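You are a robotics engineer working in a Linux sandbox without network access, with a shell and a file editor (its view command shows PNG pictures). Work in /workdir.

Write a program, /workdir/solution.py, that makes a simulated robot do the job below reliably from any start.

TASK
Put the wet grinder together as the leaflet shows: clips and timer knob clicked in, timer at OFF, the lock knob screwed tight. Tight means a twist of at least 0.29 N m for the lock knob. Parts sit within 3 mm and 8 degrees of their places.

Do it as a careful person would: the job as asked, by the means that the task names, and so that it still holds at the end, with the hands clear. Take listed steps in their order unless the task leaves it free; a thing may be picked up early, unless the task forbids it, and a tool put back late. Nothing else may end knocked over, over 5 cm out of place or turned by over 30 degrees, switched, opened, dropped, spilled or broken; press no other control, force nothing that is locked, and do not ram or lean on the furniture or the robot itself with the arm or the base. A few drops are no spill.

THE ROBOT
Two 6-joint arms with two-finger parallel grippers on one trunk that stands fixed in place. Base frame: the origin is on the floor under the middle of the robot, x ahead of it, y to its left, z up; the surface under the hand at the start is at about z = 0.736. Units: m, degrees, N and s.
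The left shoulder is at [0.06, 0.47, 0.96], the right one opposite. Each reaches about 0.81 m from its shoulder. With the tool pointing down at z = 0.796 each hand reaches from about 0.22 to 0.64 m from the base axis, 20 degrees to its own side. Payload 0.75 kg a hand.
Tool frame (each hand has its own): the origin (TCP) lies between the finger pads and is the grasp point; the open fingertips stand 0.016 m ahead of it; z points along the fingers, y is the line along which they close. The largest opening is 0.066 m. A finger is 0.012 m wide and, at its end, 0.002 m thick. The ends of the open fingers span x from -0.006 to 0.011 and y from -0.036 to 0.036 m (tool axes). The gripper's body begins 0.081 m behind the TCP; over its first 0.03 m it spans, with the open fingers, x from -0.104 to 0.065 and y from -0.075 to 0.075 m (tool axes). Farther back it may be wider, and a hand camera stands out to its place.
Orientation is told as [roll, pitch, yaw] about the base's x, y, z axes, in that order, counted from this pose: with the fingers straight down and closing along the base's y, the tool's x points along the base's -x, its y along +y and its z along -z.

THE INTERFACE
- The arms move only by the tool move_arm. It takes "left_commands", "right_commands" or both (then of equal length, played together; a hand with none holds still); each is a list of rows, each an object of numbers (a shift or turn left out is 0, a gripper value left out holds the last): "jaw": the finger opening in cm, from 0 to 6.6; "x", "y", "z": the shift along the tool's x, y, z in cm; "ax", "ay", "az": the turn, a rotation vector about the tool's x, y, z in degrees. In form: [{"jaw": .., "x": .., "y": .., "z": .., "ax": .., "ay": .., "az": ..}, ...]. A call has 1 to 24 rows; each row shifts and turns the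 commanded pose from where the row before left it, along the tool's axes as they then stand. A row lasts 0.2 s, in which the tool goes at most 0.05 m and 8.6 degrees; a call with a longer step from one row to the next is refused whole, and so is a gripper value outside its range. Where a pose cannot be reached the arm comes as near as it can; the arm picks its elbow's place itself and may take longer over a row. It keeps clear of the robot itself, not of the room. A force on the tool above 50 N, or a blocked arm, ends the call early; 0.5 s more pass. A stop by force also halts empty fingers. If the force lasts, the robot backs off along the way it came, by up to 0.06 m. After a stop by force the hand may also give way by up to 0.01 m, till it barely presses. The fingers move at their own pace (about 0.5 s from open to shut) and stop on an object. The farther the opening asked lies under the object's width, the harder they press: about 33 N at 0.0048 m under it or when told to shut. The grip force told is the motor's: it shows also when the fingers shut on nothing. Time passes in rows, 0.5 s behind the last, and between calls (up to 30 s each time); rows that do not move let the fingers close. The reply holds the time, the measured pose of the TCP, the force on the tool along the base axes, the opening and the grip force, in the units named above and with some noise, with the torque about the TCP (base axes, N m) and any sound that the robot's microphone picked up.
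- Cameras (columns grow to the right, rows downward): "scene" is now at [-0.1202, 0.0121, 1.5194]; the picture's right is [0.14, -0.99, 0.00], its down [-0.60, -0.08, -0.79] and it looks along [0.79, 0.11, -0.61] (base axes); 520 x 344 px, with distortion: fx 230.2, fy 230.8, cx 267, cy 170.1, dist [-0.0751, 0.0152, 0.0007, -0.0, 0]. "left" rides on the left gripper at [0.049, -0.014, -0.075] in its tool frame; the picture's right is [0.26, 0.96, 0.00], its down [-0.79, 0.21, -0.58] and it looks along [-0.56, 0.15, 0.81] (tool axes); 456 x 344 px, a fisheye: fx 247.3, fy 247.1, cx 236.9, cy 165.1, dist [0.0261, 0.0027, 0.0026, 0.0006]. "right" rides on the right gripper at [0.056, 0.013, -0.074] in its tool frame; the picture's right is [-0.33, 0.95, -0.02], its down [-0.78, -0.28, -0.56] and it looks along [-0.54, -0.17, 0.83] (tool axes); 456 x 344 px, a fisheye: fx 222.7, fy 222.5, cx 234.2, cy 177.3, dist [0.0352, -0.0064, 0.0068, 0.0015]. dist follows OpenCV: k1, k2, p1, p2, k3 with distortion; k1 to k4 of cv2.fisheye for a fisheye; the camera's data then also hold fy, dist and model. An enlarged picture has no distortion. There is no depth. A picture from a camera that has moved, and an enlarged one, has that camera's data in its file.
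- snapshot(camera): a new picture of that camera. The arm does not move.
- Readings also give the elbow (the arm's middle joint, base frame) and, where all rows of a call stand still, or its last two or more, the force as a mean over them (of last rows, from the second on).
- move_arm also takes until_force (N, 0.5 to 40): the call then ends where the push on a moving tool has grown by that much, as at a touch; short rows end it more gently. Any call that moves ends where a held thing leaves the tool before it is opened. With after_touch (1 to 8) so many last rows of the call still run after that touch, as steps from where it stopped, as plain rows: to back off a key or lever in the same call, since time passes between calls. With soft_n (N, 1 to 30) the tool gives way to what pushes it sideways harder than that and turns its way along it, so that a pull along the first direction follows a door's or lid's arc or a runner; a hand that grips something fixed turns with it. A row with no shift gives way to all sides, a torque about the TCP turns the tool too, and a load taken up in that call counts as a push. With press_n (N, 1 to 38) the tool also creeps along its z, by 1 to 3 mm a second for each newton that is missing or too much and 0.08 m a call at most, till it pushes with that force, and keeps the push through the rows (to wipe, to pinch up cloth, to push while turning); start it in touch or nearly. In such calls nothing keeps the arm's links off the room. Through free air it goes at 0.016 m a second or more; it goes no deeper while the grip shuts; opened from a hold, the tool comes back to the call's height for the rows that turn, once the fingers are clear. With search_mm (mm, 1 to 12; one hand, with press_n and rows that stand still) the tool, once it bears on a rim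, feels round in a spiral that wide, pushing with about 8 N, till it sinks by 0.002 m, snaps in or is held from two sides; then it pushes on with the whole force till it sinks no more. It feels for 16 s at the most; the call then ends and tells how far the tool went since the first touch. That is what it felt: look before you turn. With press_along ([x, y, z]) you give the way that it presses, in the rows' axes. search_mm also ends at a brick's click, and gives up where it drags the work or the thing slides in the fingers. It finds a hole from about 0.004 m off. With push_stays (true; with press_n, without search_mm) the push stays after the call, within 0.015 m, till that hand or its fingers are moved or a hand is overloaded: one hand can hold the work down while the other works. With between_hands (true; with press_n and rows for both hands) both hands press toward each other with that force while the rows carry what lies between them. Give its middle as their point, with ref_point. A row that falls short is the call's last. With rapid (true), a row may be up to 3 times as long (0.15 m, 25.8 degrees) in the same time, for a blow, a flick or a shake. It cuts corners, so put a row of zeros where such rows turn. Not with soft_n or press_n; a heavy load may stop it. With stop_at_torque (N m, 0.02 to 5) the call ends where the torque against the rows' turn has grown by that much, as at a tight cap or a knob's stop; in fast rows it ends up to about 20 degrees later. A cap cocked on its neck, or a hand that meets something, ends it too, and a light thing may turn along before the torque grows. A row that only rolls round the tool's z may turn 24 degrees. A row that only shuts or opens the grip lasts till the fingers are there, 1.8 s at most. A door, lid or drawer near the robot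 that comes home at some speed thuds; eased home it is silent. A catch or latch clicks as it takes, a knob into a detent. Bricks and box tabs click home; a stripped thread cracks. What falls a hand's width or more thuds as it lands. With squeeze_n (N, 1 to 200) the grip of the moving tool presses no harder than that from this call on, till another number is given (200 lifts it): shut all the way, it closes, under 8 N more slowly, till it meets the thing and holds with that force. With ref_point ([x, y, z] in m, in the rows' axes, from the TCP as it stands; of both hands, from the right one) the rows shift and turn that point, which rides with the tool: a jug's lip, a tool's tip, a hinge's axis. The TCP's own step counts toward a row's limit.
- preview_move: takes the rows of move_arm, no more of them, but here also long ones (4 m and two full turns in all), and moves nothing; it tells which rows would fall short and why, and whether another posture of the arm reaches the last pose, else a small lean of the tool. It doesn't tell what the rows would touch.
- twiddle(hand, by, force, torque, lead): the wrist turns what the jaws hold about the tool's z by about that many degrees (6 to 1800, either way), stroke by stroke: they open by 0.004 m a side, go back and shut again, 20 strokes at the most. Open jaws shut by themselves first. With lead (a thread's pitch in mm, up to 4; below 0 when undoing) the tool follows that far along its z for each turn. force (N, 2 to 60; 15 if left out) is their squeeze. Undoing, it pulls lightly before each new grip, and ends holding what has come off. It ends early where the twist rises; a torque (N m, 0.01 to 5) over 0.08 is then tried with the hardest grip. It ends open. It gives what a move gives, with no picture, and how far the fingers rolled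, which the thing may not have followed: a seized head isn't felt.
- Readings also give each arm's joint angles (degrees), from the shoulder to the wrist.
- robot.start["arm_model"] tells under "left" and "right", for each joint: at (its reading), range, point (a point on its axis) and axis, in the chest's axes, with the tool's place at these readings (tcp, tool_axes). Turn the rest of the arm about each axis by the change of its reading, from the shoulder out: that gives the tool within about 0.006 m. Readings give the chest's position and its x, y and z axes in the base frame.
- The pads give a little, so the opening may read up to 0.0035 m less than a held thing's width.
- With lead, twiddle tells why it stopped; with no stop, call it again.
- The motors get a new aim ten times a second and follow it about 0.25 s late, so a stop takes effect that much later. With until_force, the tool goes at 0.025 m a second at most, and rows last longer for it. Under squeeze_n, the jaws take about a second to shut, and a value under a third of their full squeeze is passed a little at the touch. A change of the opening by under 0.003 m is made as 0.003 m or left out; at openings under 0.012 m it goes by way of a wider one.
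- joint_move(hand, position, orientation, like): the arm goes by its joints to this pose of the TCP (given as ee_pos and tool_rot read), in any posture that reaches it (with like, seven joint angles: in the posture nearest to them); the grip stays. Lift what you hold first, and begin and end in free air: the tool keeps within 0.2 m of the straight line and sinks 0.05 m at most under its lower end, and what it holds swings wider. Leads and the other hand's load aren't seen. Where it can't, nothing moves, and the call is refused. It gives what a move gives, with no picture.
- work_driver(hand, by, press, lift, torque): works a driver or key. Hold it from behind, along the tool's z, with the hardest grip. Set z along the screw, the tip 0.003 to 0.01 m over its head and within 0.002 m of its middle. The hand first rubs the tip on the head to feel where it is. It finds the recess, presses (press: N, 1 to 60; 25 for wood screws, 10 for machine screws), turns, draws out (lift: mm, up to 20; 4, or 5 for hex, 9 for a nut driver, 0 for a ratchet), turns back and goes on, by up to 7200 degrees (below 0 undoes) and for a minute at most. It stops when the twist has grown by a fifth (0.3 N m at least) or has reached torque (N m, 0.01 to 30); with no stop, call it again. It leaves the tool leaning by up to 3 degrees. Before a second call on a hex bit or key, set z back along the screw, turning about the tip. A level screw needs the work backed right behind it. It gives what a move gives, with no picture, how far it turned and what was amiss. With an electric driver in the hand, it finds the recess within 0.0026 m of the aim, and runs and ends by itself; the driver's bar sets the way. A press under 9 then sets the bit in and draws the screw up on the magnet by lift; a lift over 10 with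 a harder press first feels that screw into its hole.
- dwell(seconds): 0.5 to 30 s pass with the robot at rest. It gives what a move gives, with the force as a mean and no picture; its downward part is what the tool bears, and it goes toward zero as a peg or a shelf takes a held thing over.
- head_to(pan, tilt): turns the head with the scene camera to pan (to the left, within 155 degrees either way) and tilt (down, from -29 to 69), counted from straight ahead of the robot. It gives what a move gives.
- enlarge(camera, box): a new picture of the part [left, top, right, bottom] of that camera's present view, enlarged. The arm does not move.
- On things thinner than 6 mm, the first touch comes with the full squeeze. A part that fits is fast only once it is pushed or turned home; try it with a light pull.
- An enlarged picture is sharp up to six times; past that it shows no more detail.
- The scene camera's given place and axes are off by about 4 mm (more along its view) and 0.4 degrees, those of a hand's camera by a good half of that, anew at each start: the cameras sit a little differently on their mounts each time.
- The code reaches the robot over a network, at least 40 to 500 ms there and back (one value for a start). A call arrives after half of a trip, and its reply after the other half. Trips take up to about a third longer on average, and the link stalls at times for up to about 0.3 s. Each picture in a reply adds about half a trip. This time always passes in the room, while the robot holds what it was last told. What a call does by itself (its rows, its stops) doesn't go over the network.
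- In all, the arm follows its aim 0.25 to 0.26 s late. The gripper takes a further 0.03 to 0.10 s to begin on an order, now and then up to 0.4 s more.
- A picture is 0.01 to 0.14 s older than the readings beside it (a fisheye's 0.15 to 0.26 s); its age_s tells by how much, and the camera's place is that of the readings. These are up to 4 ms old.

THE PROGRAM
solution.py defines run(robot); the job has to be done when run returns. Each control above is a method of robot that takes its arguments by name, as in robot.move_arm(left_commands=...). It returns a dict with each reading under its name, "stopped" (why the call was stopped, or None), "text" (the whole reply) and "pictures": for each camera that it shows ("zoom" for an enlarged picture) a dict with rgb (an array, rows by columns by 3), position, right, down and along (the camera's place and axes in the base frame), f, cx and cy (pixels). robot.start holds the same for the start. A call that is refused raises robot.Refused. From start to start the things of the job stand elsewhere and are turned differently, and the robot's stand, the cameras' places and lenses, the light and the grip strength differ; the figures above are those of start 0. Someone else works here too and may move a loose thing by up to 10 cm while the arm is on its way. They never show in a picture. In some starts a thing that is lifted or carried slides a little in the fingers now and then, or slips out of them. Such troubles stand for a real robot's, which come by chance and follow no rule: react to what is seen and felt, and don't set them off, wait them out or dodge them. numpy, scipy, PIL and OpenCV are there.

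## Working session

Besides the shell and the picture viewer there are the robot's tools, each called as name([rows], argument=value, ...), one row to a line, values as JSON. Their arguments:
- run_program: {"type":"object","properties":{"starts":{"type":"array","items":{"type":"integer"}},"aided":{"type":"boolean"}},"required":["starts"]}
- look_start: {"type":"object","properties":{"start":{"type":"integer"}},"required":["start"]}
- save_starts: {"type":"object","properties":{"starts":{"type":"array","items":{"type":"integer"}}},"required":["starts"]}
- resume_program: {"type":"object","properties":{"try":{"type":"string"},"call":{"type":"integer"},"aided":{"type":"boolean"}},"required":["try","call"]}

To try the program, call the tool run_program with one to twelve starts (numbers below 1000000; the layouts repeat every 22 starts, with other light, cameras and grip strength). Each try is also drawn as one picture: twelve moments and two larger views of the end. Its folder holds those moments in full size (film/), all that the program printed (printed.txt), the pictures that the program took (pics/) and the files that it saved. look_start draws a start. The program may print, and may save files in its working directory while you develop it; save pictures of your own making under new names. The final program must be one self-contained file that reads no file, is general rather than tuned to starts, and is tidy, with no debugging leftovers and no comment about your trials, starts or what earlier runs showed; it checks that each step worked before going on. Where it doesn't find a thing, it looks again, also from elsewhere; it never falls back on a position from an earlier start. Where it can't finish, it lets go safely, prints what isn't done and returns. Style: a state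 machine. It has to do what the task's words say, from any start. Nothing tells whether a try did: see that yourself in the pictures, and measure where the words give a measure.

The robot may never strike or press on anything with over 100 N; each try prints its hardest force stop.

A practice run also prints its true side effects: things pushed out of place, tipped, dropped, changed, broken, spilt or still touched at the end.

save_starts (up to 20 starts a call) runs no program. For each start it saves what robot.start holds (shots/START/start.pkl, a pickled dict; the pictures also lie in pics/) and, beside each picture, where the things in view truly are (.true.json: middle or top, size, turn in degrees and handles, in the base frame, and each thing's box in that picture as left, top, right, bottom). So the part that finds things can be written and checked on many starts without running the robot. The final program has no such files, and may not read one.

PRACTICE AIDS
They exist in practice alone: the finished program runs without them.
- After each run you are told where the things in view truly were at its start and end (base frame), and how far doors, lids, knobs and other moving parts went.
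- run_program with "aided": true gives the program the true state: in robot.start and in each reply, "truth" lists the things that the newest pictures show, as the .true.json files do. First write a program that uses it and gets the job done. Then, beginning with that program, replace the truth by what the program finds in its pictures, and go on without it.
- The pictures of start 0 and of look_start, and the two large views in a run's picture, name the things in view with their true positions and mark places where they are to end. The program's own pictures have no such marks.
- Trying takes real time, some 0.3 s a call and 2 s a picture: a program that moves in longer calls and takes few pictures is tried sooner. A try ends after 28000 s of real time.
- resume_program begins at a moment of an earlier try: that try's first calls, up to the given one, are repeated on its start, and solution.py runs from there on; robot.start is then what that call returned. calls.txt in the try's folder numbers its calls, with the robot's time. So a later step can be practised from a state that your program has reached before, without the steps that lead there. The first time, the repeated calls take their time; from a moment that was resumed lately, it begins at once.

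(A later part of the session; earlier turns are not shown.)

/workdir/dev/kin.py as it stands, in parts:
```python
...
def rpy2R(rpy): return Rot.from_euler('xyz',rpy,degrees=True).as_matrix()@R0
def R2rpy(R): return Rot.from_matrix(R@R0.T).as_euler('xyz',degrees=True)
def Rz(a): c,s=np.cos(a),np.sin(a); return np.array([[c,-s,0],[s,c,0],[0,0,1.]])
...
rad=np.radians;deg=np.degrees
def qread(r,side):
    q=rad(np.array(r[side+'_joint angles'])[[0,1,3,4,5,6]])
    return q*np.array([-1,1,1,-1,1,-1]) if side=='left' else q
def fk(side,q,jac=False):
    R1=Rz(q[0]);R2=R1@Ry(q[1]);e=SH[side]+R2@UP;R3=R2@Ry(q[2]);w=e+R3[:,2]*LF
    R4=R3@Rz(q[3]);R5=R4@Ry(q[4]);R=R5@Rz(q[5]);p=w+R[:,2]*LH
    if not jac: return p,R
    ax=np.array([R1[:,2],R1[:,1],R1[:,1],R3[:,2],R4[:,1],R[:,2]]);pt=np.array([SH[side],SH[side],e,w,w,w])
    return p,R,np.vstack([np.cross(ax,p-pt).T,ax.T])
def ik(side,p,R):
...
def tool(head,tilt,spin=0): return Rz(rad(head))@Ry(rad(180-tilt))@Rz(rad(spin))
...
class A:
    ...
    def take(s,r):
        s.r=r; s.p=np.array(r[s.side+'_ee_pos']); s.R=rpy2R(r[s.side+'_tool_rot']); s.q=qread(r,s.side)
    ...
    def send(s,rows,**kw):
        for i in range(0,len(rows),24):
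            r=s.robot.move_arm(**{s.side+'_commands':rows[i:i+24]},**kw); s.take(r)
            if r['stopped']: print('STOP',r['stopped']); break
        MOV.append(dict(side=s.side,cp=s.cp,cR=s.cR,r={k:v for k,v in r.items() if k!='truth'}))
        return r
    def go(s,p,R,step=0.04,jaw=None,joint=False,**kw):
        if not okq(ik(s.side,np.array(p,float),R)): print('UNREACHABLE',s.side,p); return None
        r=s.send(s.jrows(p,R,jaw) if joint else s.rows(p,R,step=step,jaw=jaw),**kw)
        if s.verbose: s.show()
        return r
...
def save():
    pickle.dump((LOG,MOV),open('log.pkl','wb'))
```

```bash
cd /workdir; python3 - <<'E'
exec(open('/workdir/dev/kin.py').read())
import glob
np.set_printoptions(suppress=True,linewidth=200,precision=2)
LOG,MOV=pickle.load(open(sorted(glob.glob('runs/*/log.pkl'))[-1],'rb'))
try:
    import matplotlib; print('mpl ok')
except Exception as e: print(e)
M=[m for m in MOV if m['side']=='right']
for i,m in enumerate(M):
    r=m['r'];qc=ik('right',m['cp'],m['cR']);q=ik('right',np.array(r['right_ee_pos']),rpy2R(r['right_tool_rot']))
    J=fk('right',q,True)[2];tau=J.T@np.r_[r['right_contact_force'],r['right_moment']]
    if i in(0,30): q0=qc
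    if i<30 or i%2==0: print(deg(qc-q0)[[0,3]],deg(q-q0),tau)
E
```

```text
No module named 'matplotlib'
[0. 0.] [ 1.11 -0.8   0.1  -0.11  0.8   1.16] [ 0.21 -1.92 -2.    0.15 -0.23  0.02]
[0. 0.] [ 1.04 -0.82  0.31 -0.1   0.51  0.99] [ 0.46 -1.89 -1.8   0.21 -0.11  0.02]
[0.15 0.4 ] [ 1.01 -0.58  0.51 -0.1   0.56  1.16] [ 0.37 -1.46 -0.9   0.02 -0.25 -0.05]
[0.3 0.8] [ 0.77 -0.39  0.57  0.36  0.81  1.27] [-0.23 -0.89 -0.06 -0.23  0.03 -0.08]
[0.45 1.2 ] [ 0.8  -0.13  0.53  1.07  1.57  1.43] [ 0.08 -0.8   0.46 -0.11  0.33 -0.09]
[0.6 1.6] [ 0.79 -0.15  0.6   1.65  1.8   1.42] [ 0.44 -1.35 -1.18  0.1  -0.49 -0.05]
[0.75 2.  ] [0.81 0.05 0.69 1.79 2.48 1.88] [-0.16 -1.21 -0.6  -0.24 -0.18 -0.09]
[0.9 2.4] [0.93 0.07 1.03 2.25 2.4  2.36] [-0.39 -1.62 -1.88 -0.28 -0.81 -0.08]
[0.75 2.  ] [1.01 0.2  0.92 2.27 2.77 2.44] [0.03 0.22 2.88 0.1  1.67 0.1 ]
[0.6 1.6] [0.96 0.18 0.94 1.81 2.51 2.12] [0.36 0.88 3.87 0.28 2.49 0.08]
[0.45 1.2 ] [0.94 0.22 0.93 1.11 2.1  1.86] [0.3  1.04 3.4  0.18 2.12 0.05]
[0.3 0.8] [0.5  0.16 1.01 1.13 1.6  0.9 ] [0.31 1.35 3.54 0.28 2.06 0.05]
[0.15 0.4 ] [0.43 0.19 0.92 0.43 1.08 0.69] [0.15 1.56 4.11 0.2  2.35 0.11]
[0. 0.] [0.18 0.15 0.85 0.24 0.6  0.06] [-0.06  2.07  3.54  0.1   1.73  0.08]
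[-0.15 -0.4 ] [-0.06  0.22  0.75  0.06  0.23 -0.69] [0.35 2.   1.99 0.29 0.8  0.07]
[-0.3 -0.8] [-0.28  0.2   0.69 -0.27 -0.09 -0.83] [0.23 2.64 3.42 0.26 1.43 0.09]
[-0.45 -1.2 ] [-0.42  0.21  0.42 -0.77 -0.35 -1.48] [0.37 2.77 2.89 0.33 1.02 0.09]
[-0.6 -1.6] [-0.39  0.23  0.31 -1.44 -1.18 -1.46] [0.07 2.28 1.02 0.21 0.06 0.07]
[-0.75 -2.  ] [-0.51  0.24 -0.09 -1.82 -1.12 -1.96] [0.12 2.74 2.5  0.24 0.71 0.08]
[-0.9 -2.4] [-0.54  0.21 -0.12 -2.21 -1.58 -2.24] [0.29 3.2  1.95 0.3  0.25 0.08]
[-0.9 -2.4] [-0.55  0.21 -0.15 -2.21 -1.56 -2.25] [-0.07  2.92  2.04  0.14  0.45  0.11]
[-0.75 -2.  ] [-0.58  0.16 -0.07 -2.   -1.67 -2.11] [ 0.3   2.58  1.86  0.01  0.02 -0.08]
[-0.6 -1.6] [-0.54  0.17 -0.13 -1.7  -1.4  -1.85] [-0.2   1.43 -1.08 -0.31 -1.48 -0.14]
[-0.45 -1.2 ] [-0.54  0.15 -0.06 -1.07 -1.21 -1.52] [ 0.12 -0.16 -3.   -0.06 -2.04 -0.03]
[-0.3 -0.8] [-0.41  0.11 -0.05 -0.91 -0.68 -0.99] [-0.11  0.39 -0.88 -0.16 -1.04 -0.04]
[-0.15 -0.4 ] [-0.19  0.08  0.01 -0.76 -0.29 -0.36] [-0.56 -0.56 -3.65 -0.41 -2.43 -0.07]
[0. 0.] [ 0.04  0.17 -0.12 -0.35  0.35  0.13] [-0.16 -1.12 -2.45 -0.23 -1.42 -0.07]
[0. 0.] [ 0.04  0.17 -0.12 -0.35  0.35  0.13] [-0.3  -0.73 -2.4  -0.3  -1.55 -0.1 ]
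[0. 0.] [ 0.04  0.17 -0.12 -0.35  0.35  0.13] [-0.02 -0.91 -2.55 -0.14 -1.59 -0.06]
[0. 0.] [ 0.04  0.17 -0.12 -0.35  0.35  0.13] [-0.46 -0.89 -2.6  -0.33 -1.63 -0.08]
[0. 0.] [ 0.18 -0.9   1.84 -0.67  0.55  0.73] [ 0.3   0.71  4.81 -0.09  3.34 -0.09]
[0.15 0.4 ] [ 0.18 -0.46  1.43 -0.25  0.62  0.71] [-0.6   0.93  5.17 -0.24  3.1  -0.1 ]
[0.45 1.2 ] [0.45 0.14 1.45 0.74 1.19 1.21] [ 0.53  0.97  4.21 -0.11  2.46 -0.15]
[0.75 2.  ] [0.72 0.37 1.41 1.53 1.92 1.88] [-0.48 -0.43  1.4  -0.24  0.85 -0.11]
[0.75 2.  ] [0.93 0.46 1.38 1.91 2.45 1.9 ] [ 0.36 -0.74  1.2  -0.    0.95 -0.03]
[0.45 1.2 ] [0.67 0.45 1.43 1.44 1.75 1.43] [-0.37  0.31  2.29  0.01  1.73  0.09]
[0.15 0.4 ] [ 0.55  0.47  0.75 -0.28  1.37  1.2 ] [0.11 1.16 3.78 0.05 2.55 0.04]
[-0.15 -0.4 ] [ 0.25  0.53  0.04 -0.94  0.61  0.49] [-0.1   2.25  3.98  0.12  2.27  0.14]
[-0.45 -1.2 ] [-0.02  0.53  0.02 -1.79 -0.25 -0.24] [-0.3   2.91  4.19  0.11  2.17  0.16]
[-0.75 -2.  ] [-0.29  0.53 -0.11 -2.91 -1.57 -0.87] [ 0.64  0.78 -0.76  0.22 -0.49  0.13]
[-0.9 -2.4] [-0.51  0.59 -0.52 -2.9  -1.53 -1.82] [ 1.05  2.44  2.44  0.12  1.33 -0.03]
[-0.6 -1.6] [-0.48  0.5  -0.3  -2.21 -1.29 -1.04] [ 0.48  0.91 -0.29  0.03 -0.58 -0.04]
[-0.3 -0.8] [-0.23  0.48 -0.19 -1.6  -0.68 -0.5 ] [-0.41 -0.15 -1.8  -0.2  -1.4  -0.12]
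[-0.  0.] [-0.05  0.51  0.41 -0.1   0.07 -0.16] [-0.35 -0.85 -0.6  -0.18 -0.42 -0.11]
[-0.  0.] [-0.04  0.51  0.4  -0.12  0.18 -0.14] [-0.02 -0.33 -0.34 -0.17 -0.37 -0.15]
[-22.35  -2.05] [-22.01 -54.37  42.22  -2.03  62.54  18.74] [ 0.2  -0.55 -4.21  0.08 -2.56 -0.04]
```

```bash
cd /workdir; cat > dev/e4.py <<'E'
def run(robot):
    np.set_printoptions(suppress=True,linewidth=200,precision=2)
    L=A(robot,'left');R=A(robot,'right');L.verbose=R.verbose=False
    L.go([0.3,0.4,1.08],tool(0,0),joint=True)
    p0=np.array([0.47,-0.01,0.95]);T=tool(48,25);q0=ik('right',p0,T)
    def pr(tag):
        q=ik('right',R.p,R.R)
        print('%-8s'%tag,R.r['time_s'],((R.cp-p0)*1000).round(1),((R.p-p0)*1000).round(1),'dq',deg(q-ik('right',R.cp,R.cR)),R.r['right_contact_force'])
    R.go(p0+[0,0,.04],T,joint=True);pr('arr')
    R.go(p0,T);pr('down')
    R.take(robot.dwell(seconds=1));pr('dwell')
    R.take(robot.dwell(seconds=3));pr('dwell')
    R.send([{}]);pr('zero')
    for i in range(6):
        R.go(R.cp+[0,0,-.0001],T);pr('tiny')
    for i in range(8):
        R.go(R.cp+[0,0,-.002],T);pr('2mm')
    for i in range(4):
        R.go(p0,T);pr('up')
        R.go(p0+[0,0,-.03],T,step=.005);pr('dn')
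    for i in range(8):
        R.go(R.cp+[0.001,0,0],T);pr('x')
    for i in range(14):
        R.go(R.cp+[-0.001,0,0],T);pr('x')
    R.go(p0,T);pr('up')
    r=R.go(p0+[0,0,-.03],T,step=.005,until_force=3);pr('until');print(r['text'][:200])
    R.send([{}]);pr('zero')
    r=robot.joint_move(hand='right',position=list(p0),orientation=list(R2rpy(T)));R.take(r);R.cp=p0;R.cR=T;pr('jm')
    R.send([{}]);pr('zero')
    R.go(p0+[0,0,-.03],T,step=.005);pr('dn')
    R.go(p0,T);pr('up')
    print(robot.preview_move(right_commands=[{'z':1}])['text'])
    print(robot.preview_move(right_commands=[{'x':-30}])['text'])
    save()
E
cat dev/kin.py dev/e4.py > solution.py
```

```text
(no output)
```

run_program(starts=[0])

```text
start 0: the program ran to its end; ended at 66 s after 59 calls; force stops 0; side effects: none; picture: runs/007_start0/film.png
truly, at the start (base frame, m): grinder motor base middle [0.596, 0.03, 0.845], turned -89.0 degrees; drive coupling middle [0.418, -0.153, 0.751], turned 49.0 degrees; grinder drum middle [0.5, 0.331, 0.791], turned 11.0 degrees; seal collar middle [0.384, -0.247, 0.75], turned -4.0 degrees; roller cradle middle [0.687, -0.236, 0.778], turned 76.0 degrees; roller stone middle [0.562, -0.151, 0.773], turned 152.0 degrees; batter wiper middle [0.704, -0.355, 0.767], turned 80.0 degrees; roller stone middle [0.557, -0.284, 0.773], turned 85.0 degrees; batter wiper middle [0.514, -0.353, 0.767], turned 113.0 degrees; thrust washer middle [0.4, -0.288, 0.75], turned -83.0 degrees; drum cover middle [0.767, 0.286, 0.759], turned -15.0 degrees; axle clip middle [0.439, -0.21, 0.75], turned 93.0 degrees; axle clip middle [0.478, -0.256, 0.75], turned -153.0 degrees; lock knob middle [0.419, -0.365, 0.76], turned -104.0 degrees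; timer knob middle [0.45, -0.307, 0.758], turned 152.0 degrees; parts board middle [0.558, -0.279, 0.743], turned -93.0 degrees
truly, at the end (base frame, m): grinder motor base middle [0.596, 0.03, 0.845], turned -89.0 degrees; drive coupling middle [0.418, -0.153, 0.751], turned 49.0 degrees; grinder drum middle [0.5, 0.331, 0.791], turned 11.0 degrees; seal collar middle [0.384, -0.247, 0.75], turned -4.0 degrees; roller cradle middle [0.687, -0.236, 0.778], turned 76.0 degrees; roller stone middle [0.562, -0.151, 0.773], turned 152.0 degrees; batter wiper middle [0.704, -0.355, 0.767], turned 80.0 degrees; roller stone middle [0.557, -0.284, 0.773], turned 85.0 degrees; batter wiper middle [0.514, -0.353, 0.767], turned 113.0 degrees; thrust washer middle [0.4, -0.288, 0.75], turned -83.0 degrees; drum cover middle [0.767, 0.286, 0.759], turned -15.0 degrees; axle clip middle [0.439, -0.21, 0.75], turned 93.0 degrees; axle clip middle [0.478, -0.256, 0.75], turned -153.0 degrees; lock knob middle [0.419, -0.365, 0.76], turned -104.0 degrees; timer knob middle [0.45, -0.307, 0.758], turned 152.0 degrees; parts board middle [0.558, -0.279, 0.743], turned -93.0 degrees
.1, 4.4]
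x        48.1 [  4.   0. -30.] [  3.2  -0.2 -33.6] dq [ 0.13  0.64 -0.71 -0.33  0.97  0.12] [5.7, 7.6, 4.7]
x        49.1 [  3.   0. -30.] [  2.1  -1.4 -36.5] dq [ 0.03  0.74 -0.41 -0.2   0.87  0.05] [8.4, 9.6, 3.5]
x        50.0 [  2.   0. -30.] [  1.8  -1.2 -36.9] dq [ 0.    0.91 -0.64 -0.24  0.93  0.14] [8.7, 8.3, 4.9]
x        50.9 [  1.   0. -30.] [  0.4  -0.9 -38.3] dq [ 0.02  1.1  -0.78 -0.12  1.07  0.09] [10.7, 10.2, 4.4]
x        51.8 [  0.   0. -30.] [ -0.3  -0.5 -38.7] dq [ 0.02  1.24 -0.95 -0.12  1.11  0.09] [10.8, 11.0, 2.7]
x        52.7 [ -1.   0. -30.] [ -1.4  -0.1 -39.4] dq [ 0.06  1.4  -1.13 -0.13  1.23  0.13] [11.2, 11.0, 2.4]
x        53.7 [ -2.   0. -30.] [ -2.1   0.  -40. ] dq [ 0.04  1.57 -1.33 -0.12  1.37  0.11] [10.8, 12.8, 2.4]
x        54.7 [ -3.   0. -30.] [ -3.4  -1.2 -44. ] dq [-0.02  1.7  -0.87 -0.09  1.07  0.03] [12.8, 13.8, 2.5]
x        55.6 [ -4.   0. -30.] [ -4.9  -1.6 -46.1] dq [-0.01  1.79 -0.68 -0.09  0.99  0.04] [13.8, 15.9, 1.8]
x        56.6 [ -5.   0. -30.] [ -6.3  -1.9 -48.7] dq [-0.    2.02 -0.65 -0.08  1.04  0.05] [16.5, 16.4, 1.3]
x        57.5 [ -6.   0. -30.] [ -7.4  -1.4 -49.3] dq [ 0.08  2.12 -0.72 -0.24  1.01  0.21] [15.3, 17.4, 1.4]
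up       58.5 [0. 0. 0.] [ -4.4  -2.6 -27.8] dq [ 0.24  1.94  1.07 -0.35 -0.01  0.22] [-2.6, -2.0, -8.3]
STOP stopped in row 2 (right hand): the force on the tool changed by as much as was asked; the commanded pose now lies on the row's line, as far along as the tool got
until    59.6 [  0.   0. -30.] [ -2.5  -1.4 -26.8] dq [ 0.22  0.89 -2.85 -0.45  4.27  0.24] [10.6, 11.6, 3.0]
time_s: 59.6
left_ee_pos: [0.3006, 0.4012, 1.0764]
left_tool_rot: [0.1, 1.3, 0.0]
left_contact_force: [1.3, -0.8, 0.3]
left_moment: [0.1, 0.02, 0.06]
left_gripper_width: 0.066
left_grip_force: 0.1
lef
zero     60.5 [  0.   0. -30.] [ -2.8  -1.  -33.5] dq [ 0.19  0.81 -1.27 -0.22  2.27  0.11] [13.7, 15.6, 2.4]
jm       61.5 [0. 0. 0.] [ -3.6  -1.9 -27.1] dq [ 0.16  1.95  1.   -0.08 -0.24  0.01] [-7.8, -7.3, -6.7]
zero     62.4 [0. 0. 0.] [ -3.4  -1.8 -26.1] dq [ 0.16  1.89  0.94 -0.13 -0.22  0.13] [-7.5, -8.2, -7.9]
dn       64.5 [  0.   0. -30.] [ -2.7  -0.5 -39.6] dq [ 0.19  0.75  0.17 -0.11  0.28  0.05] [5.3, 7.2, 4.2]
up       65.5 [0. 0. 0.] [ -4.6  -3.8 -33. ] dq [ 0.11  1.88  2.18 -0.11 -1.06  0.08] [-3.3, -4.4, -8.2]
every row is in reach
right hand would fall short: row 1 (row 1: the arm is stretched; short by 0.253 m and 0.0 degrees; no clear posture reaches the last pose from here)
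```

```bash
cd /workdir; d=$(ls -d runs/* | tail -1); head -n 36 $d/printed.txt
```

```text
arr      4.7 [ 0.  0. 40.] [-5.7 -2.8 33. ] dq [ 0.32 -0.46  1.77 -0.3   0.09  0.78] [-15.7, -18.3, -5.3]
down     6.0 [0. 0. 0.] [-4.6 -0.6  1. ] dq [ 0.35 -0.54  0.62 -0.23  0.42  0.34] [2.7, 3.7, 5.6]
dwell    7.7 [0. 0. 0.] [-4.7 -0.6  0. ] dq [ 0.36 -0.45  0.64 -0.23  0.42  0.35] [0.0, -0.2, 4.6]
dwell    11.4 [0. 0. 0.] [-4.7 -0.7  0. ] dq [ 0.35 -0.47  0.67 -0.23  0.4   0.34] [-1.5, -0.3, 4.7]
zero     12.3 [0. 0. 0.] [-4.7 -0.7  0. ] dq [ 0.35 -0.47  0.67 -0.23  0.4   0.34] [-0.9, -0.9, 4.0]
tiny     13.2 [ 0.   0.  -0.1] [-4.7 -0.7  0. ] dq [ 0.35 -0.47  0.66 -0.23  0.42  0.34] [-0.8, -0.9, 4.2]
tiny     14.1 [ 0.   0.  -0.2] [-4.6 -0.4 -2.7] dq [ 0.36 -0.1   0.41 -0.23  0.6   0.35] [-13.5, -15.0, -3.4]
tiny     15.0 [ 0.   0.  -0.3] [-4.6 -0.4 -2.7] dq [ 0.36 -0.1   0.39 -0.23  0.61  0.35] [-13.8, -14.0, -3.0]
tiny     15.9 [ 0.   0.  -0.4] [-4.6 -0.4 -2.7] dq [ 0.36 -0.1   0.38 -0.23  0.63  0.35] [-14.8, -14.5, -2.6]
tiny     16.9 [ 0.   0.  -0.5] [-4.6 -0.4 -2.7] dq [ 0.36 -0.11  0.36 -0.23  0.65  0.35] [-14.5, -17.0, -5.0]
tiny     17.8 [ 0.   0.  -0.6] [-4.6 -0.4 -2.7] dq [ 0.36 -0.11  0.35 -0.23  0.66  0.35] [-16.2, -17.2, -3.5]
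2mm      18.7 [ 0.   0.  -2.6] [-4.4 -0.3 -4.5] dq [ 0.39  0.02  0.05 -0.36  0.93  0.44] [-13.8, -15.3, -3.3]
2mm      19.6 [ 0.   0.  -4.6] [-4.1  0.  -4.5] dq [ 0.39 -0.   -0.27 -0.36  1.17  0.44] [-2.7, -1.5, 2.7]
2mm      20.5 [ 0.   0.  -6.6] [-3.5  0.9 -4. ] dq [ 0.41 -0.18 -0.28 -0.38  0.87  0.47] [3.4, 4.7, 5.5]
2mm      21.4 [ 0.   0.  -8.6] [-3.4  0.7 -5.9] dq [ 0.38 -0.21 -0.25 -0.37  0.87  0.44] [3.4, 5.1, 6.1]
2mm      22.3 [  0.    0.  -10.6] [-3.4  0.5 -7.9] dq [ 0.37 -0.18 -0.34 -0.36  1.02  0.43] [3.2, 4.7, 7.5]
2mm      23.2 [  0.    0.  -12.6] [ -4.    0.2 -10.6] dq [ 0.38 -0.32  0.04 -0.32  0.78  0.33] [4.3, 4.6, 6.6]
2mm      24.1 [  0.    0.  -14.6] [ -3.9   0.2 -12.2] dq [ 0.33 -0.39  0.13 -0.18  0.67  0.22] [3.7, 5.2, 5.7]
2mm      25.0 [  0.    0.  -16.6] [ -4.3   0.  -14.9] dq [ 0.39 -0.25 -0.08 -0.32  1.03  0.34] [-2.9, -2.1, 4.4]
up       25.9 [0. 0. 0.] [-4.7 -0.7 -9.3] dq [ 0.38  0.4   0.68 -0.35  0.32  0.44] [-13.8, -13.8, -6.0]
dn       28.1 [  0.   0. -30.] [ -3.    1.7 -27.5] dq [ 0.37  0.   -0.6  -0.2   1.    0.26] [3.2, 4.6, 6.2]
up       28.9 [0. 0. 0.] [ -4.7  -1.  -17.5] dq [ 0.36  1.14  0.76 -0.33  0.21  0.41] [-7.4, -9.8, -6.0]
dn       31.0 [  0.   0. -30.] [ -3.    1.3 -27.8] dq [ 0.36  0.01 -0.59 -0.24  1.08  0.37] [3.9, 4.3, 4.7]
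up       32.0 [0. 0. 0.] [ -3.6   0.4 -14. ] dq [ 0.34  1.17  0.12 -0.21  0.4   0.32] [-10.9, -12.7, -5.5]
dn       34.1 [  0.   0. -30.] [ -3.2   1.5 -28.1] dq [ 0.39  0.03 -0.57 -0.26  1.04  0.4 ] [3.8, 4.5, 6.3]
up       35.0 [0. 0. 0.] [ -3.   -0.8 -15.6] dq [ 0.22  1.25  0.24 -0.23  0.41  0.14] [-10.5, -10.2, -6.1]
dn       37.1 [  0.   0. -30.] [ -1.2   0.9 -27.9] dq [ 0.2   0.17 -0.82 -0.24  1.05  0.14] [2.9, 3.1, 6.1]
x        38.0 [  1.   0. -30.] [ -1.3   1.1 -28.8] dq [ 0.31  0.13 -0.62 -0.29  0.98  0.26] [-0.7, 0.2, 3.3]
x        38.9 [  2.   0. -30.] [ -1.3   1.  -30.5] dq [ 0.38  0.17 -0.4  -0.33  0.94  0.35] [-5.0, -4.8, 2.4]
x        39.8 [  3.   0. -30.] [ -0.7   0.3 -32.3] dq [ 0.36  0.12  0.   -0.32  0.68  0.33] [-11.0, -11.3, -0.7]
x        40.8 [  4.   0. -30.] [ -0.8   0.2 -32.9] dq [ 0.44  0.02  0.27 -0.36  0.61  0.42] [-16.6, -17.6, -2.8]
x        41.6 [  5.   0. -30.] [  0.8  -0.5 -32.9] dq [ 0.38 -0.08  0.49 -0.45  0.4   0.42] [-16.8, -18.9, -2.8]
x        42.6 [  6.   0. -30.] [  1.1  -0.5 -32.7] dq [ 0.44 -0.21  0.68 -0.48  0.33  0.48] [-18.1, -17.9, -3.0]
x        43.6 [  7.   0. -30.] [  2.7   0.  -33.5] dq [ 0.42  0.01  0.43 -0.48  0.36  0.47] [-17.4, -17.9, -2.4]
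x        44.5 [  8.   0. -30.] [  3.4   0.  -33.4] dq [ 0.45 -0.05  0.52 -0.49  0.33  0.49] [-17.0, -18.4, -3.1]
x        45.4 [  7.   0. -30.] [  3.4  -0.1 -33.4] dq [ 0.36  0.1   0.24 -0.44  0.45  0.39] [-9.9, -12.4, -1.3]
```

```bash
cd /workdir; cat > dev/e5.py <<'E'
import re
def run(robot):
    np.set_printoptions(suppress=True,linewidth=200,precision=2)
    L=A(robot,'left');R=A(robot,'right');L.verbose=R.verbose=False
    L.go([0.3,0.4,1.08],tool(0,0),joint=True)
    p0=np.array([0.47,-0.01,0.95]);T=tool(48,25);q0=ik('right',p0,T)
    def probe():
        o=[]
        for d in ([0,0,1.2],[.6,.67,0]):
            t=R.cR.T@(p0+np.array(d)-R.cp)*100
            s=robot.preview_move(right_commands=[dict(x=t[0],y=t[1],z=t[2])])['text']
            o+=re.findall(r'short by ([\d.]+) m and ([\d.]+)',s)
        return o
    def pr(tag):
        q=ik('right',R.p,R.R)
        print('%-4s'%tag,R.r['time_s'],((R.cp-p0)*1000).round(1),((R.p-p0)*1000).round(1),'dq',deg(q-ik('right',R.cp,R.cR)),R.r['right_contact_force'],probe())
    R.go(p0+[0,0,.04],T,joint=True);pr('arr')
    R.go(p0,T);pr('down')
    for i in range(6):
        R.go(p0+[0,0,-.03],T,step=.005);pr('dn')
        R.go(p0,T);R.take(robot.dwell(seconds=1));pr('up')
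    for i in range(3):
        R.take(robot.dwell(seconds=20));pr('dw')
    for i in range(8):
        R.go(R.cp+[-0.002,0,0],T);pr('x')
    save()
E
cat dev/kin.py dev/e5.py > solution.py;  python3 - <<'E'
exec(open('/workdir/dev/kin.py').read())
np.set_printoptions(suppress=True,linewidth=200,precision=2)
LOG,MOV=pickle.load(open('runs/005_start0/log.pkl','rb'))
for i,m in enumerate([m for m in MOV if m['side']=='right']):
    r=m['r'];qc=ik('right',m['cp'],m['cR']);q=ik('right',np.array(r['right_ee_pos']),rpy2R(r['right_tool_rot']))
    J=fk('right',q,True)[2];tau=J.T@np.r_[r['right_contact_force'],r['right_moment']]
    if i%2==0: print(deg(qc).round(0),deg(q-qc),tau)
E
```

```text
[51. 24. 68. -0. 88. 51.] [ 0.13 -0.49  1.15 -0.24  0.43  0.13] [-0.53  2.15  5.87 -0.18  4.09 -0.04]
[ 51.  24.  68.  -0.  88. 141.] [ 0.23 -0.26  0.72 -0.26  0.49 -0.16] [-0.3   1.45  4.47  0.01  3.27  0.02]
[ 51.  24.  68.  -0.  88. -39.] [ 0.23  0.13 -0.17 -0.14  0.69  0.54] [-0.43  0.11  1.27 -0.1   0.82  0.01]
[  5. -22. 114.  -0.  88.   5.] [ 0.55  1.36 -0.86  0.16  0.09  0.54] [ 0.2  -0.32 -3.95  0.07 -2.7   0.03]
[ 32.  52.  59. -28.  51.  60.] [ 0.09 -0.42  0.3   0.62  0.53 -0.19] [-0.07 -2.45 -1.58 -0.18 -0.16  0.06]
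[ 19.  42.  69.  14.  31. 129.] [-0.09  2.03  0.18  0.21  0.48 -0.31] [-1.46  0.67 -4.61  0.11 -3.05  0.09]
[  26.   14.  124.  -21.    9. -169.] [-0.05  0.98 -0.17  1.03  1.11 -0.7 ] [-0.26  1.   -3.33 -0.01 -1.24  0.09]
[ 32.  24. 103. -19.  38.  51.] [-0.11 -0.76  1.15  0.12 -0.11 -0.59] [-0.78  1.13  4.92  0.12  2.4  -0.09]
[  -5.   42.   81.   28.   73. -127.] [ 0.3  -0.56  1.07 -0.44 -0.12  0.51] [ 1.91  1.5   5.24 -0.65  3.05  0.  ]
[ 63.  23. 131. -80.  34. 135.] [ 0.18  0.17  0.15  1.35  0.83 -0.88] [ 1.    0.12 -3.24 -0.64 -0.9   0.08]
[ 30.  19. 126.  -8.  10.  11.] [ 0.47  1.09 -0.26 -0.15  1.2   0.14] [ 0.9   1.16 -3.47 -0.02 -1.48 -0.06]
[ 51.  37.  77. -18.  46.  42.] [-0.13 -0.99  1.5   0.35  0.65 -0.61] [-1.69  1.44  5.19  0.19  3.54  0.08]
[ 43.  31.  77.   2.  37. 162.] [ 0.3   1.85  0.02 -0.02  0.56 -0.34] [-0.09 -0.34 -5.48  0.01 -3.37 -0.03]
[45. 34. 73. -3. 33.  4.] [-0.09  2.43 -0.64 -0.11  0.01 -0.09] [ 0.22  1.51 -3.9   0.07 -3.09  0.05]
```

run_program(starts=[0], aided=true)

```text
start 0: the program ran to its end; ended at 113 s after 82 calls; force stops 0; side effects: none; picture: runs/008_start0/film.png
truly, at the start (base frame, m): grinder motor base middle [0.596, 0.03, 0.845], turned -89.0 degrees; drive coupling middle [0.418, -0.153, 0.751], turned 49.0 degrees; grinder drum middle [0.5, 0.331, 0.791], turned 11.0 degrees; seal collar middle [0.384, -0.247, 0.75], turned -4.0 degrees; roller cradle middle [0.687, -0.236, 0.778], turned 76.0 degrees; roller stone middle [0.562, -0.151, 0.773], turned 152.0 degrees; batter wiper middle [0.704, -0.355, 0.767], turned 80.0 degrees; roller stone middle [0.557, -0.284, 0.773], turned 85.0 degrees; batter wiper middle [0.514, -0.353, 0.767], turned 113.0 degrees; thrust washer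 middle [0.4, -0.288, 0.75], turned -83.0 degrees; drum cover middle [0.767, 0.286, 0.759], turned -15.0 degrees; axle clip middle [0.439, -0.21, 0.75], turned 93.0 degrees; axle clip middle [0.478, -0.256, 0.75], turned -153.0 degrees; lock knob middle [0.419, -0.365, 0.76], turned -104.0 degrees; timer knob middle [0.45, -0.307, 0.758], turned 152.0 degrees; parts board middle [0.558, -0.279, 0.743], turned -93.0 degrees
truly, at the end (base frame, m): grinder motor base middle [0.596, 0.03, 0.845], turned -89.0 degrees; drive coupling middle [0.418, -0.153, 0.751], turned 49.0 degrees; grinder drum middle [0.5, 0.331, 0.791], turned 11.0 degrees; seal collar middle [0.384, -0.247, 0.75], turned -4.0 degrees; roller cradle middle [0.687, -0.236, 0.778], turned 76.0 degrees; roller stone middle [0.562, -0.151, 0.773], turned 152.0 degrees; batter wiper middle [0.704, -0.355, 0.767], turned 80.0 degrees; roller stone middle [0.557, -0.284, 0.773], turned 85.0 degrees; batter wiper middle [0.514, -0.353, 0.767], turned 113.0 degrees; thrust washer middle [0.4, -0.288, 0.75], turned -83.0 degrees; drum cover middle [0.767, 0.286, 0.759], turned -15.0 degrees; axle clip middle [0.439, -0.21, 0.75], turned 93.0 degrees; axle clip middle [0.478, -0.256, 0.75], turned -153.0 degrees; lock knob middle [0.419, -0.365, 0.76], turned -104.0 degrees; timer knob middle [0.45, -0.307, 0.758], turned 152.0 degrees; parts board middle [0.558, -0.279, 0.743], turned -93.0 degrees
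.4 -19.2] dq [ 0.16  1.19  0.97 -0.2   0.05  0.07] [-6.3, -6.9, -7.8] [('1.083', '0.0'), ('0.851', '0.0')]
dn   25.3 [  0.   0. -30.] [ -2.2  -0.9 -33.7] dq [ 0.12  0.07  0.42 -0.08  0.11 -0.03] [6.4, 6.9, 5.5] [('1.082', '0.0'), ('0.845', '0.0')]
up   28.3 [0. 0. 0.] [ -2.4  -1.4 -16.9] dq [ 0.11  1.28  0.44 -0.11  0.18  0.07] [-8.5, -9.4, -6.9] [('1.084', '0.0'), ('0.852', '0.0')]
dn   30.9 [  0.   0. -30.] [ -1.7  -0.5 -31.2] dq [ 0.11  0.04  0.02 -0.07  0.44 -0.04] [4.9, 5.0, 5.7] [('1.083', '0.0'), ('0.844', '0.0')]
up   33.9 [0. 0. 0.] [ -2.9  -2.  -19.2] dq [ 0.13  1.23  0.95 -0.19 -0.18  0.04] [-8.4, -7.7, -7.6] [('1.083', '0.0'), ('0.852', '0.0')]
dn   36.4 [  0.   0. -30.] [ -2.3  -0.8 -33.1] dq [ 0.13  0.04  0.35 -0.08  0.2  -0.01] [5.8, 7.5, 5.1] [('1.083', '0.0'), ('0.844', '0.0')]
up   39.4 [0. 0. 0.] [ -3.2  -1.8 -19.8] dq [ 0.17  1.24  1.05 -0.21 -0.28  0.08] [-7.9, -8.6, -8.2] [('1.083', '0.0'), ('0.851', '0.0')]
dw   60.6 [0. 0. 0.] [ -3.1  -1.8 -19.7] dq [ 0.16  1.25  1.01 -0.2  -0.25  0.07] [-7.5, -8.4, -6.1] [('1.083', '0.0'), ('0.851', '0.0')]
dw   81.7 [0. 0. 0.] [ -3.1  -1.8 -19.6] dq [ 0.16  1.17  1.16 -0.2  -0.43  0.07] [-7.2, -8.4, -6.5] [('1.083', '0.0'), ('0.851', '0.0')]
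dw   102.7 [0. 0. 0.] [ -3.1  -1.7 -19.5] dq [ 0.17  1.18  1.11 -0.21 -0.39  0.08] [-6.3, -7.5, -5.9] [('1.083', '0.0'), ('0.851', '0.0')]
x    104.0 [-2.  0.  0.] [ -3.2  -2.  -19.7] dq [-0.03  1.54  0.49 -0.04 -0.03 -0.09] [15.9, 18.1, 1.6] [('1.08', '0.0'), ('0.851', '0.0')]
x    105.3 [-4.  0.  0.] [ -5.3  -2.2 -22.3] dq [-0.02  1.81  0.44 -0.08  0.05  0.03] [15.1, 15.3, -1.4] [('1.078', '0.0'), ('0.851', '0.0')]
x    106.5 [-6.  0.  0.] [ -7.   -2.1 -23.4] dq [-0.02  2.07  0.13 -0.14  0.3  -0.03] [18.3, 20.2, -0.1] [('1.077', '0.0'), ('0.852', '0.0')]
x    107.8 [-8.  0.  0.] [ -8.8  -1.8 -23.7] dq [-0.02  2.33 -0.31 -0.13  0.68 -0.03] [19.3, 20.0, 1.6] [('1.074', '0.0'), ('0.852', '0.0')]
x    109.1 [-10.   0.   0.] [-10.9  -0.8 -23.3] dq [ 0.06  2.48 -0.66 -0.15  0.88  0.05] [18.5, 20.1, 1.5] [('1.074', '0.0'), ('0.853', '0.0')]
x    110.4 [-12.   0.   0.] [-13.3  -1.2 -23.4] dq [ 0.1   2.35 -0.39 -0.28  0.74  0.16] [19.0, 19.7, 1.6] [('1.071', '0.0'), ('0.852', '0.0')]
x    111.8 [-14.   0.   0.] [-15.4  -1.5 -23.1] dq [ 0.08  2.27 -0.29 -0.26  0.73  0.14] [18.0, 20.1, 0.8] [('1.068', '0.0'), ('0.852', '0.0')]
x    113.0 [-16.   0.   0.] [-17.2  -0.8 -23. ] dq [ 0.12  2.42 -0.58 -0.27  0.86  0.17] [18.6, 19.9, 1.3] [('1.067', '0.0'), ('0.852', '0.0')]
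```

```bash
cd /workdir; cat > dev/e6.py <<'E'
def run(robot):
    L=A(robot,'left');R=A(robot,'right');L.verbose=R.verbose=False
    L.go([0.3,0.4,1.08],tool(0,0),joint=True)
    p0=np.array([0.44,-0.08,0.98]);T=tool(48,25);q0=ik('right',p0,T)
    R.go(p0,T,joint=True)
    ks=list(range(0,20))+list(range(20,-20,-1))+list(range(-20,20))+list(range(20,0,-1))
    ks=ks+[-.2*i for i in range(30)]+[-6+4*i for i in range(8)]+[26-4*i for i in range(14)]
    for k in ks:
        R.go(*fk('right',q0+rad(np.array([.1,.2,-.2,.15,.15,.15]))*k))
    save()
E
cat dev/kin.py dev/e6.py > solution.py
cat > tools/plot.py <<'E'
import numpy as np,cv2
def plot(series,w=760,h=250,title=''):
    im=np.full((h,w,3),255,np.uint8);cols=[(200,0,0),(0,0,220),(0,150,0),(150,0,150),(0,140,200),(80,80,80)]
    S=[(np.arange(len(s)),np.array(s)) if not isinstance(s,tuple) else (np.array(s[0]),np.array(s[1])) for s in series]
    x0=min(s[0].min() for s in S);x1=max(s[0].max() for s in S);y0=min(s[1].min() for s in S);y1=max(s[1].max() for s in S)+1e-9
    f=lambda x,y:(int(45+(x-x0)/(x1-x0)*(w-55)),int(h-15-(y-y0)/(y1-y0)*(h-30)))
    for y in np.linspace(y0,y1,5): cv2.line(im,f(x0,y),f(x1,y),(220,220,220));cv2.putText(im,'%.2f'%y,(0,f(x0,y)[1]+4),0,.4,(0,0,0))
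    for x in np.linspace(x0,x1,6): cv2.putText(im,'%.4g'%x,(f(x,y0)[0]-20,h-2),0,.4,(0,0,0))
    for k,(x,y) in enumerate(S):
        P=[f(a,b) for a,b in zip(x,y)]
        cv2.polylines(im,[np.array(P)],False,cols[k%6],1,cv2.LINE_AA)
        for p in P: cv2.circle(im,p,1,cols[k%6],-1)
    cv2.putText(im,title,(60,12),0,.45,(0,0,0));return im
def grid(ims,c):
    while len(ims)%c: ims.append(np.zeros_like(ims[0]))
    return np.vstack([np.hstack(ims[i:i+c]) for i in range(0,len(ims),c)])
E
```

```text
(no output)
```

run_program(starts=[1], aided=true)

```text
start 1: the program ran to its end; ended at 138 s after 174 calls; force stops 0; side effects: none; picture: runs/009_start1/film.png
truly, at the start (base frame, m): grinder motor base middle [0.552, 0.001, 0.847], turned 101.0 degrees; drive coupling middle [0.389, -0.302, 0.754], turned -85.0 degrees; grinder drum middle [0.405, 0.322, 0.793], turned 167.0 degrees; seal collar middle [0.489, -0.312, 0.753], turned 4.0 degrees; roller cradle middle [0.688, -0.251, 0.78], turned -126.0 degrees; roller stone middle [0.552, -0.254, 0.776], turned -76.0 degrees; batter wiper middle [0.709, -0.368, 0.769], turned 136.0 degrees; roller stone middle [0.573, -0.351, 0.775], turned 104.0 degrees; batter wiper middle [0.587, -0.411, 0.769], turned 87.0 degrees; thrust washer middle [0.439, -0.411, 0.752], turned 4.0 degrees; drum cover middle [0.682, 0.271, 0.761], turned 150.0 degrees; axle clip middle [0.443, -0.353, 0.753], turned -46.0 degrees; axle clip middle [0.545, -0.443, 0.753], turned 51.0 degrees; lock knob middle [0.438, -0.49, 0.762], turned 125.0 degrees; timer knob middle [0.508, -0.374, 0.76], turned 121.0 degrees; parts board middle [0.572, -0.347, 0.745], turned -76.0 degrees
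truly, at the end (base frame, m): grinder motor base middle [0.552, 0.001, 0.847], turned 101.0 degrees; drive coupling middle [0.389, -0.302, 0.754], turned -85.0 degrees; grinder drum middle [0.405, 0.322, 0.793], turned 167.0 degrees; seal collar middle [0.489, -0.312, 0.753], turned 4.0 degrees; roller cradle middle [0.688, -0.251, 0.78], turned -126.0 degrees; roller stone middle [0.552, -0.254, 0.776], turned -76.0 degrees; batter wiper middle [0.709, -0.368, 0.769], turned 136.0 degrees; roller stone middle [0.573, -0.351, 0.775], turned 104.0 degrees; batter wiper middle [0.587, -0.411, 0.769], turned 87.0 degrees; pressure sleeve middle [0.528, 0.381, 0.758], turned -163.0 degrees; thrust washer middle [0.439, -0.411, 0.752], turned 4.0 degrees; drum cover middle [0.682, 0.271, 0.761], turned 150.0 degrees; axle clip middle [0.443, -0.353, 0.753], turned -46.0 degrees; axle clip middle [0.545, -0.443, 0.753], turned 51.0 degrees; lock knob middle [0.438, -0.49, 0.762], turned 125.0 degrees; timer knob middle [0.508, -0.374, 0.76], turned 121.0 degrees
```

```bash
cd /workdir; cat > /tmp/an.py <<'E'
exec(open('/workdir/dev/kin.py').read());exec(open('/workdir/tools/plot.py').read())
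import glob
np.set_printoptions(suppress=True,linewidth=200,precision=3)
LOG,MOV=pickle.load(open(sorted(glob.glob('runs/*/log.pkl'))[-1],'rb'))
M=[m for m in MOV if m['side']=='right']
QC=deg([ik('right',m['cp'],m['cR']) for m in M]);Q=deg([qread(m['r'],'right') for m in M]);QI=deg([ik('right',np.array(m['r']['right_ee_pos']),rpy2R(m['r']['right_tool_rot'])) for m in M])
print((Q-QI).std(0),(Q-QI).mean(0))
cv2.imwrite('/tmp/a.png',grid([plot([(Q-QC)[:,j],(QC[:,j]-QC[0,j])*.1],title='dq%d'%(j+1)) for j in range(6)],2))
E
python3 /tmp/an.py
```

```text
[0.035 0.037 0.055 0.051 0.061 0.064] [-0.004  0.007 -0.028 -0.004  0.069 -0.058]
```

View /tmp/a.png

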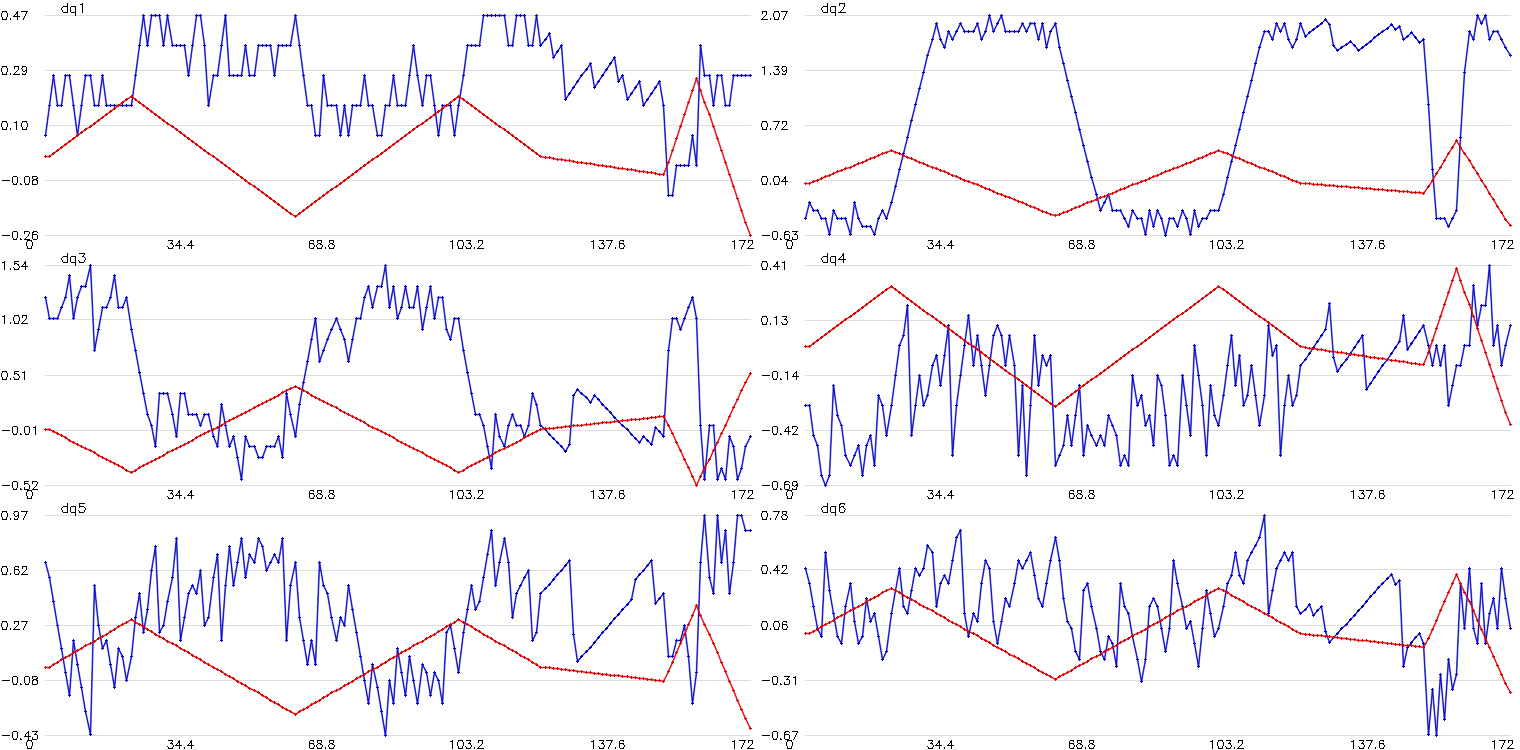

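```bash
cd /workdir; cat >> /tmp/an.py <<'E'
from scipy.optimize import least_squares
def play(x):
    lo,hi=x[:6],x[6:];q=Q[0].copy();o=[]
    for c in QC:
        q=np.clip(q,c+lo,np.maximum(c+hi,c+lo));o.append(q)
    return np.array(o)
x=least_squares(lambda x:(play(x)-Q).ravel(),[.1,-.4,-.1,-.4,0,0,.4,1.9,1.2,0,.5,.3]).x;print(x.reshape(2,6))
PM=np.array([fk('right',rad(q))[0] for q in play(x)]);P=np.array([m['r']['right_ee_pos'] for m in M]);PC=np.array([m['cp'] for m in M])
Hd=Rz(rad(46));E=(P-PM)@Hd*1000;print(E.std(0))
F=np.array([m['r']['right_contact_force'] for m in M])@Hd
D=(P-PC)@Hd*1000
cv2.imwrite('/tmp/a.png',grid([plot([D[:,j],((PM-PC)@Hd*1000)[:,j]],title='d%d'%j) for j in range(3)]+[plot(list(F.T))],2))
E
python3 /tmp/an.py
```

```text
[0.035 0.037 0.055 0.051 0.061 0.064] [-0.004  0.007 -0.028 -0.004  0.069 -0.058]
[[ 0.154 -0.38  -0.011 -0.368  0.05   0.009]
 [ 0.331  1.842  1.085 -0.076  0.529  0.274]]
[0.42  0.661 0.862]
```

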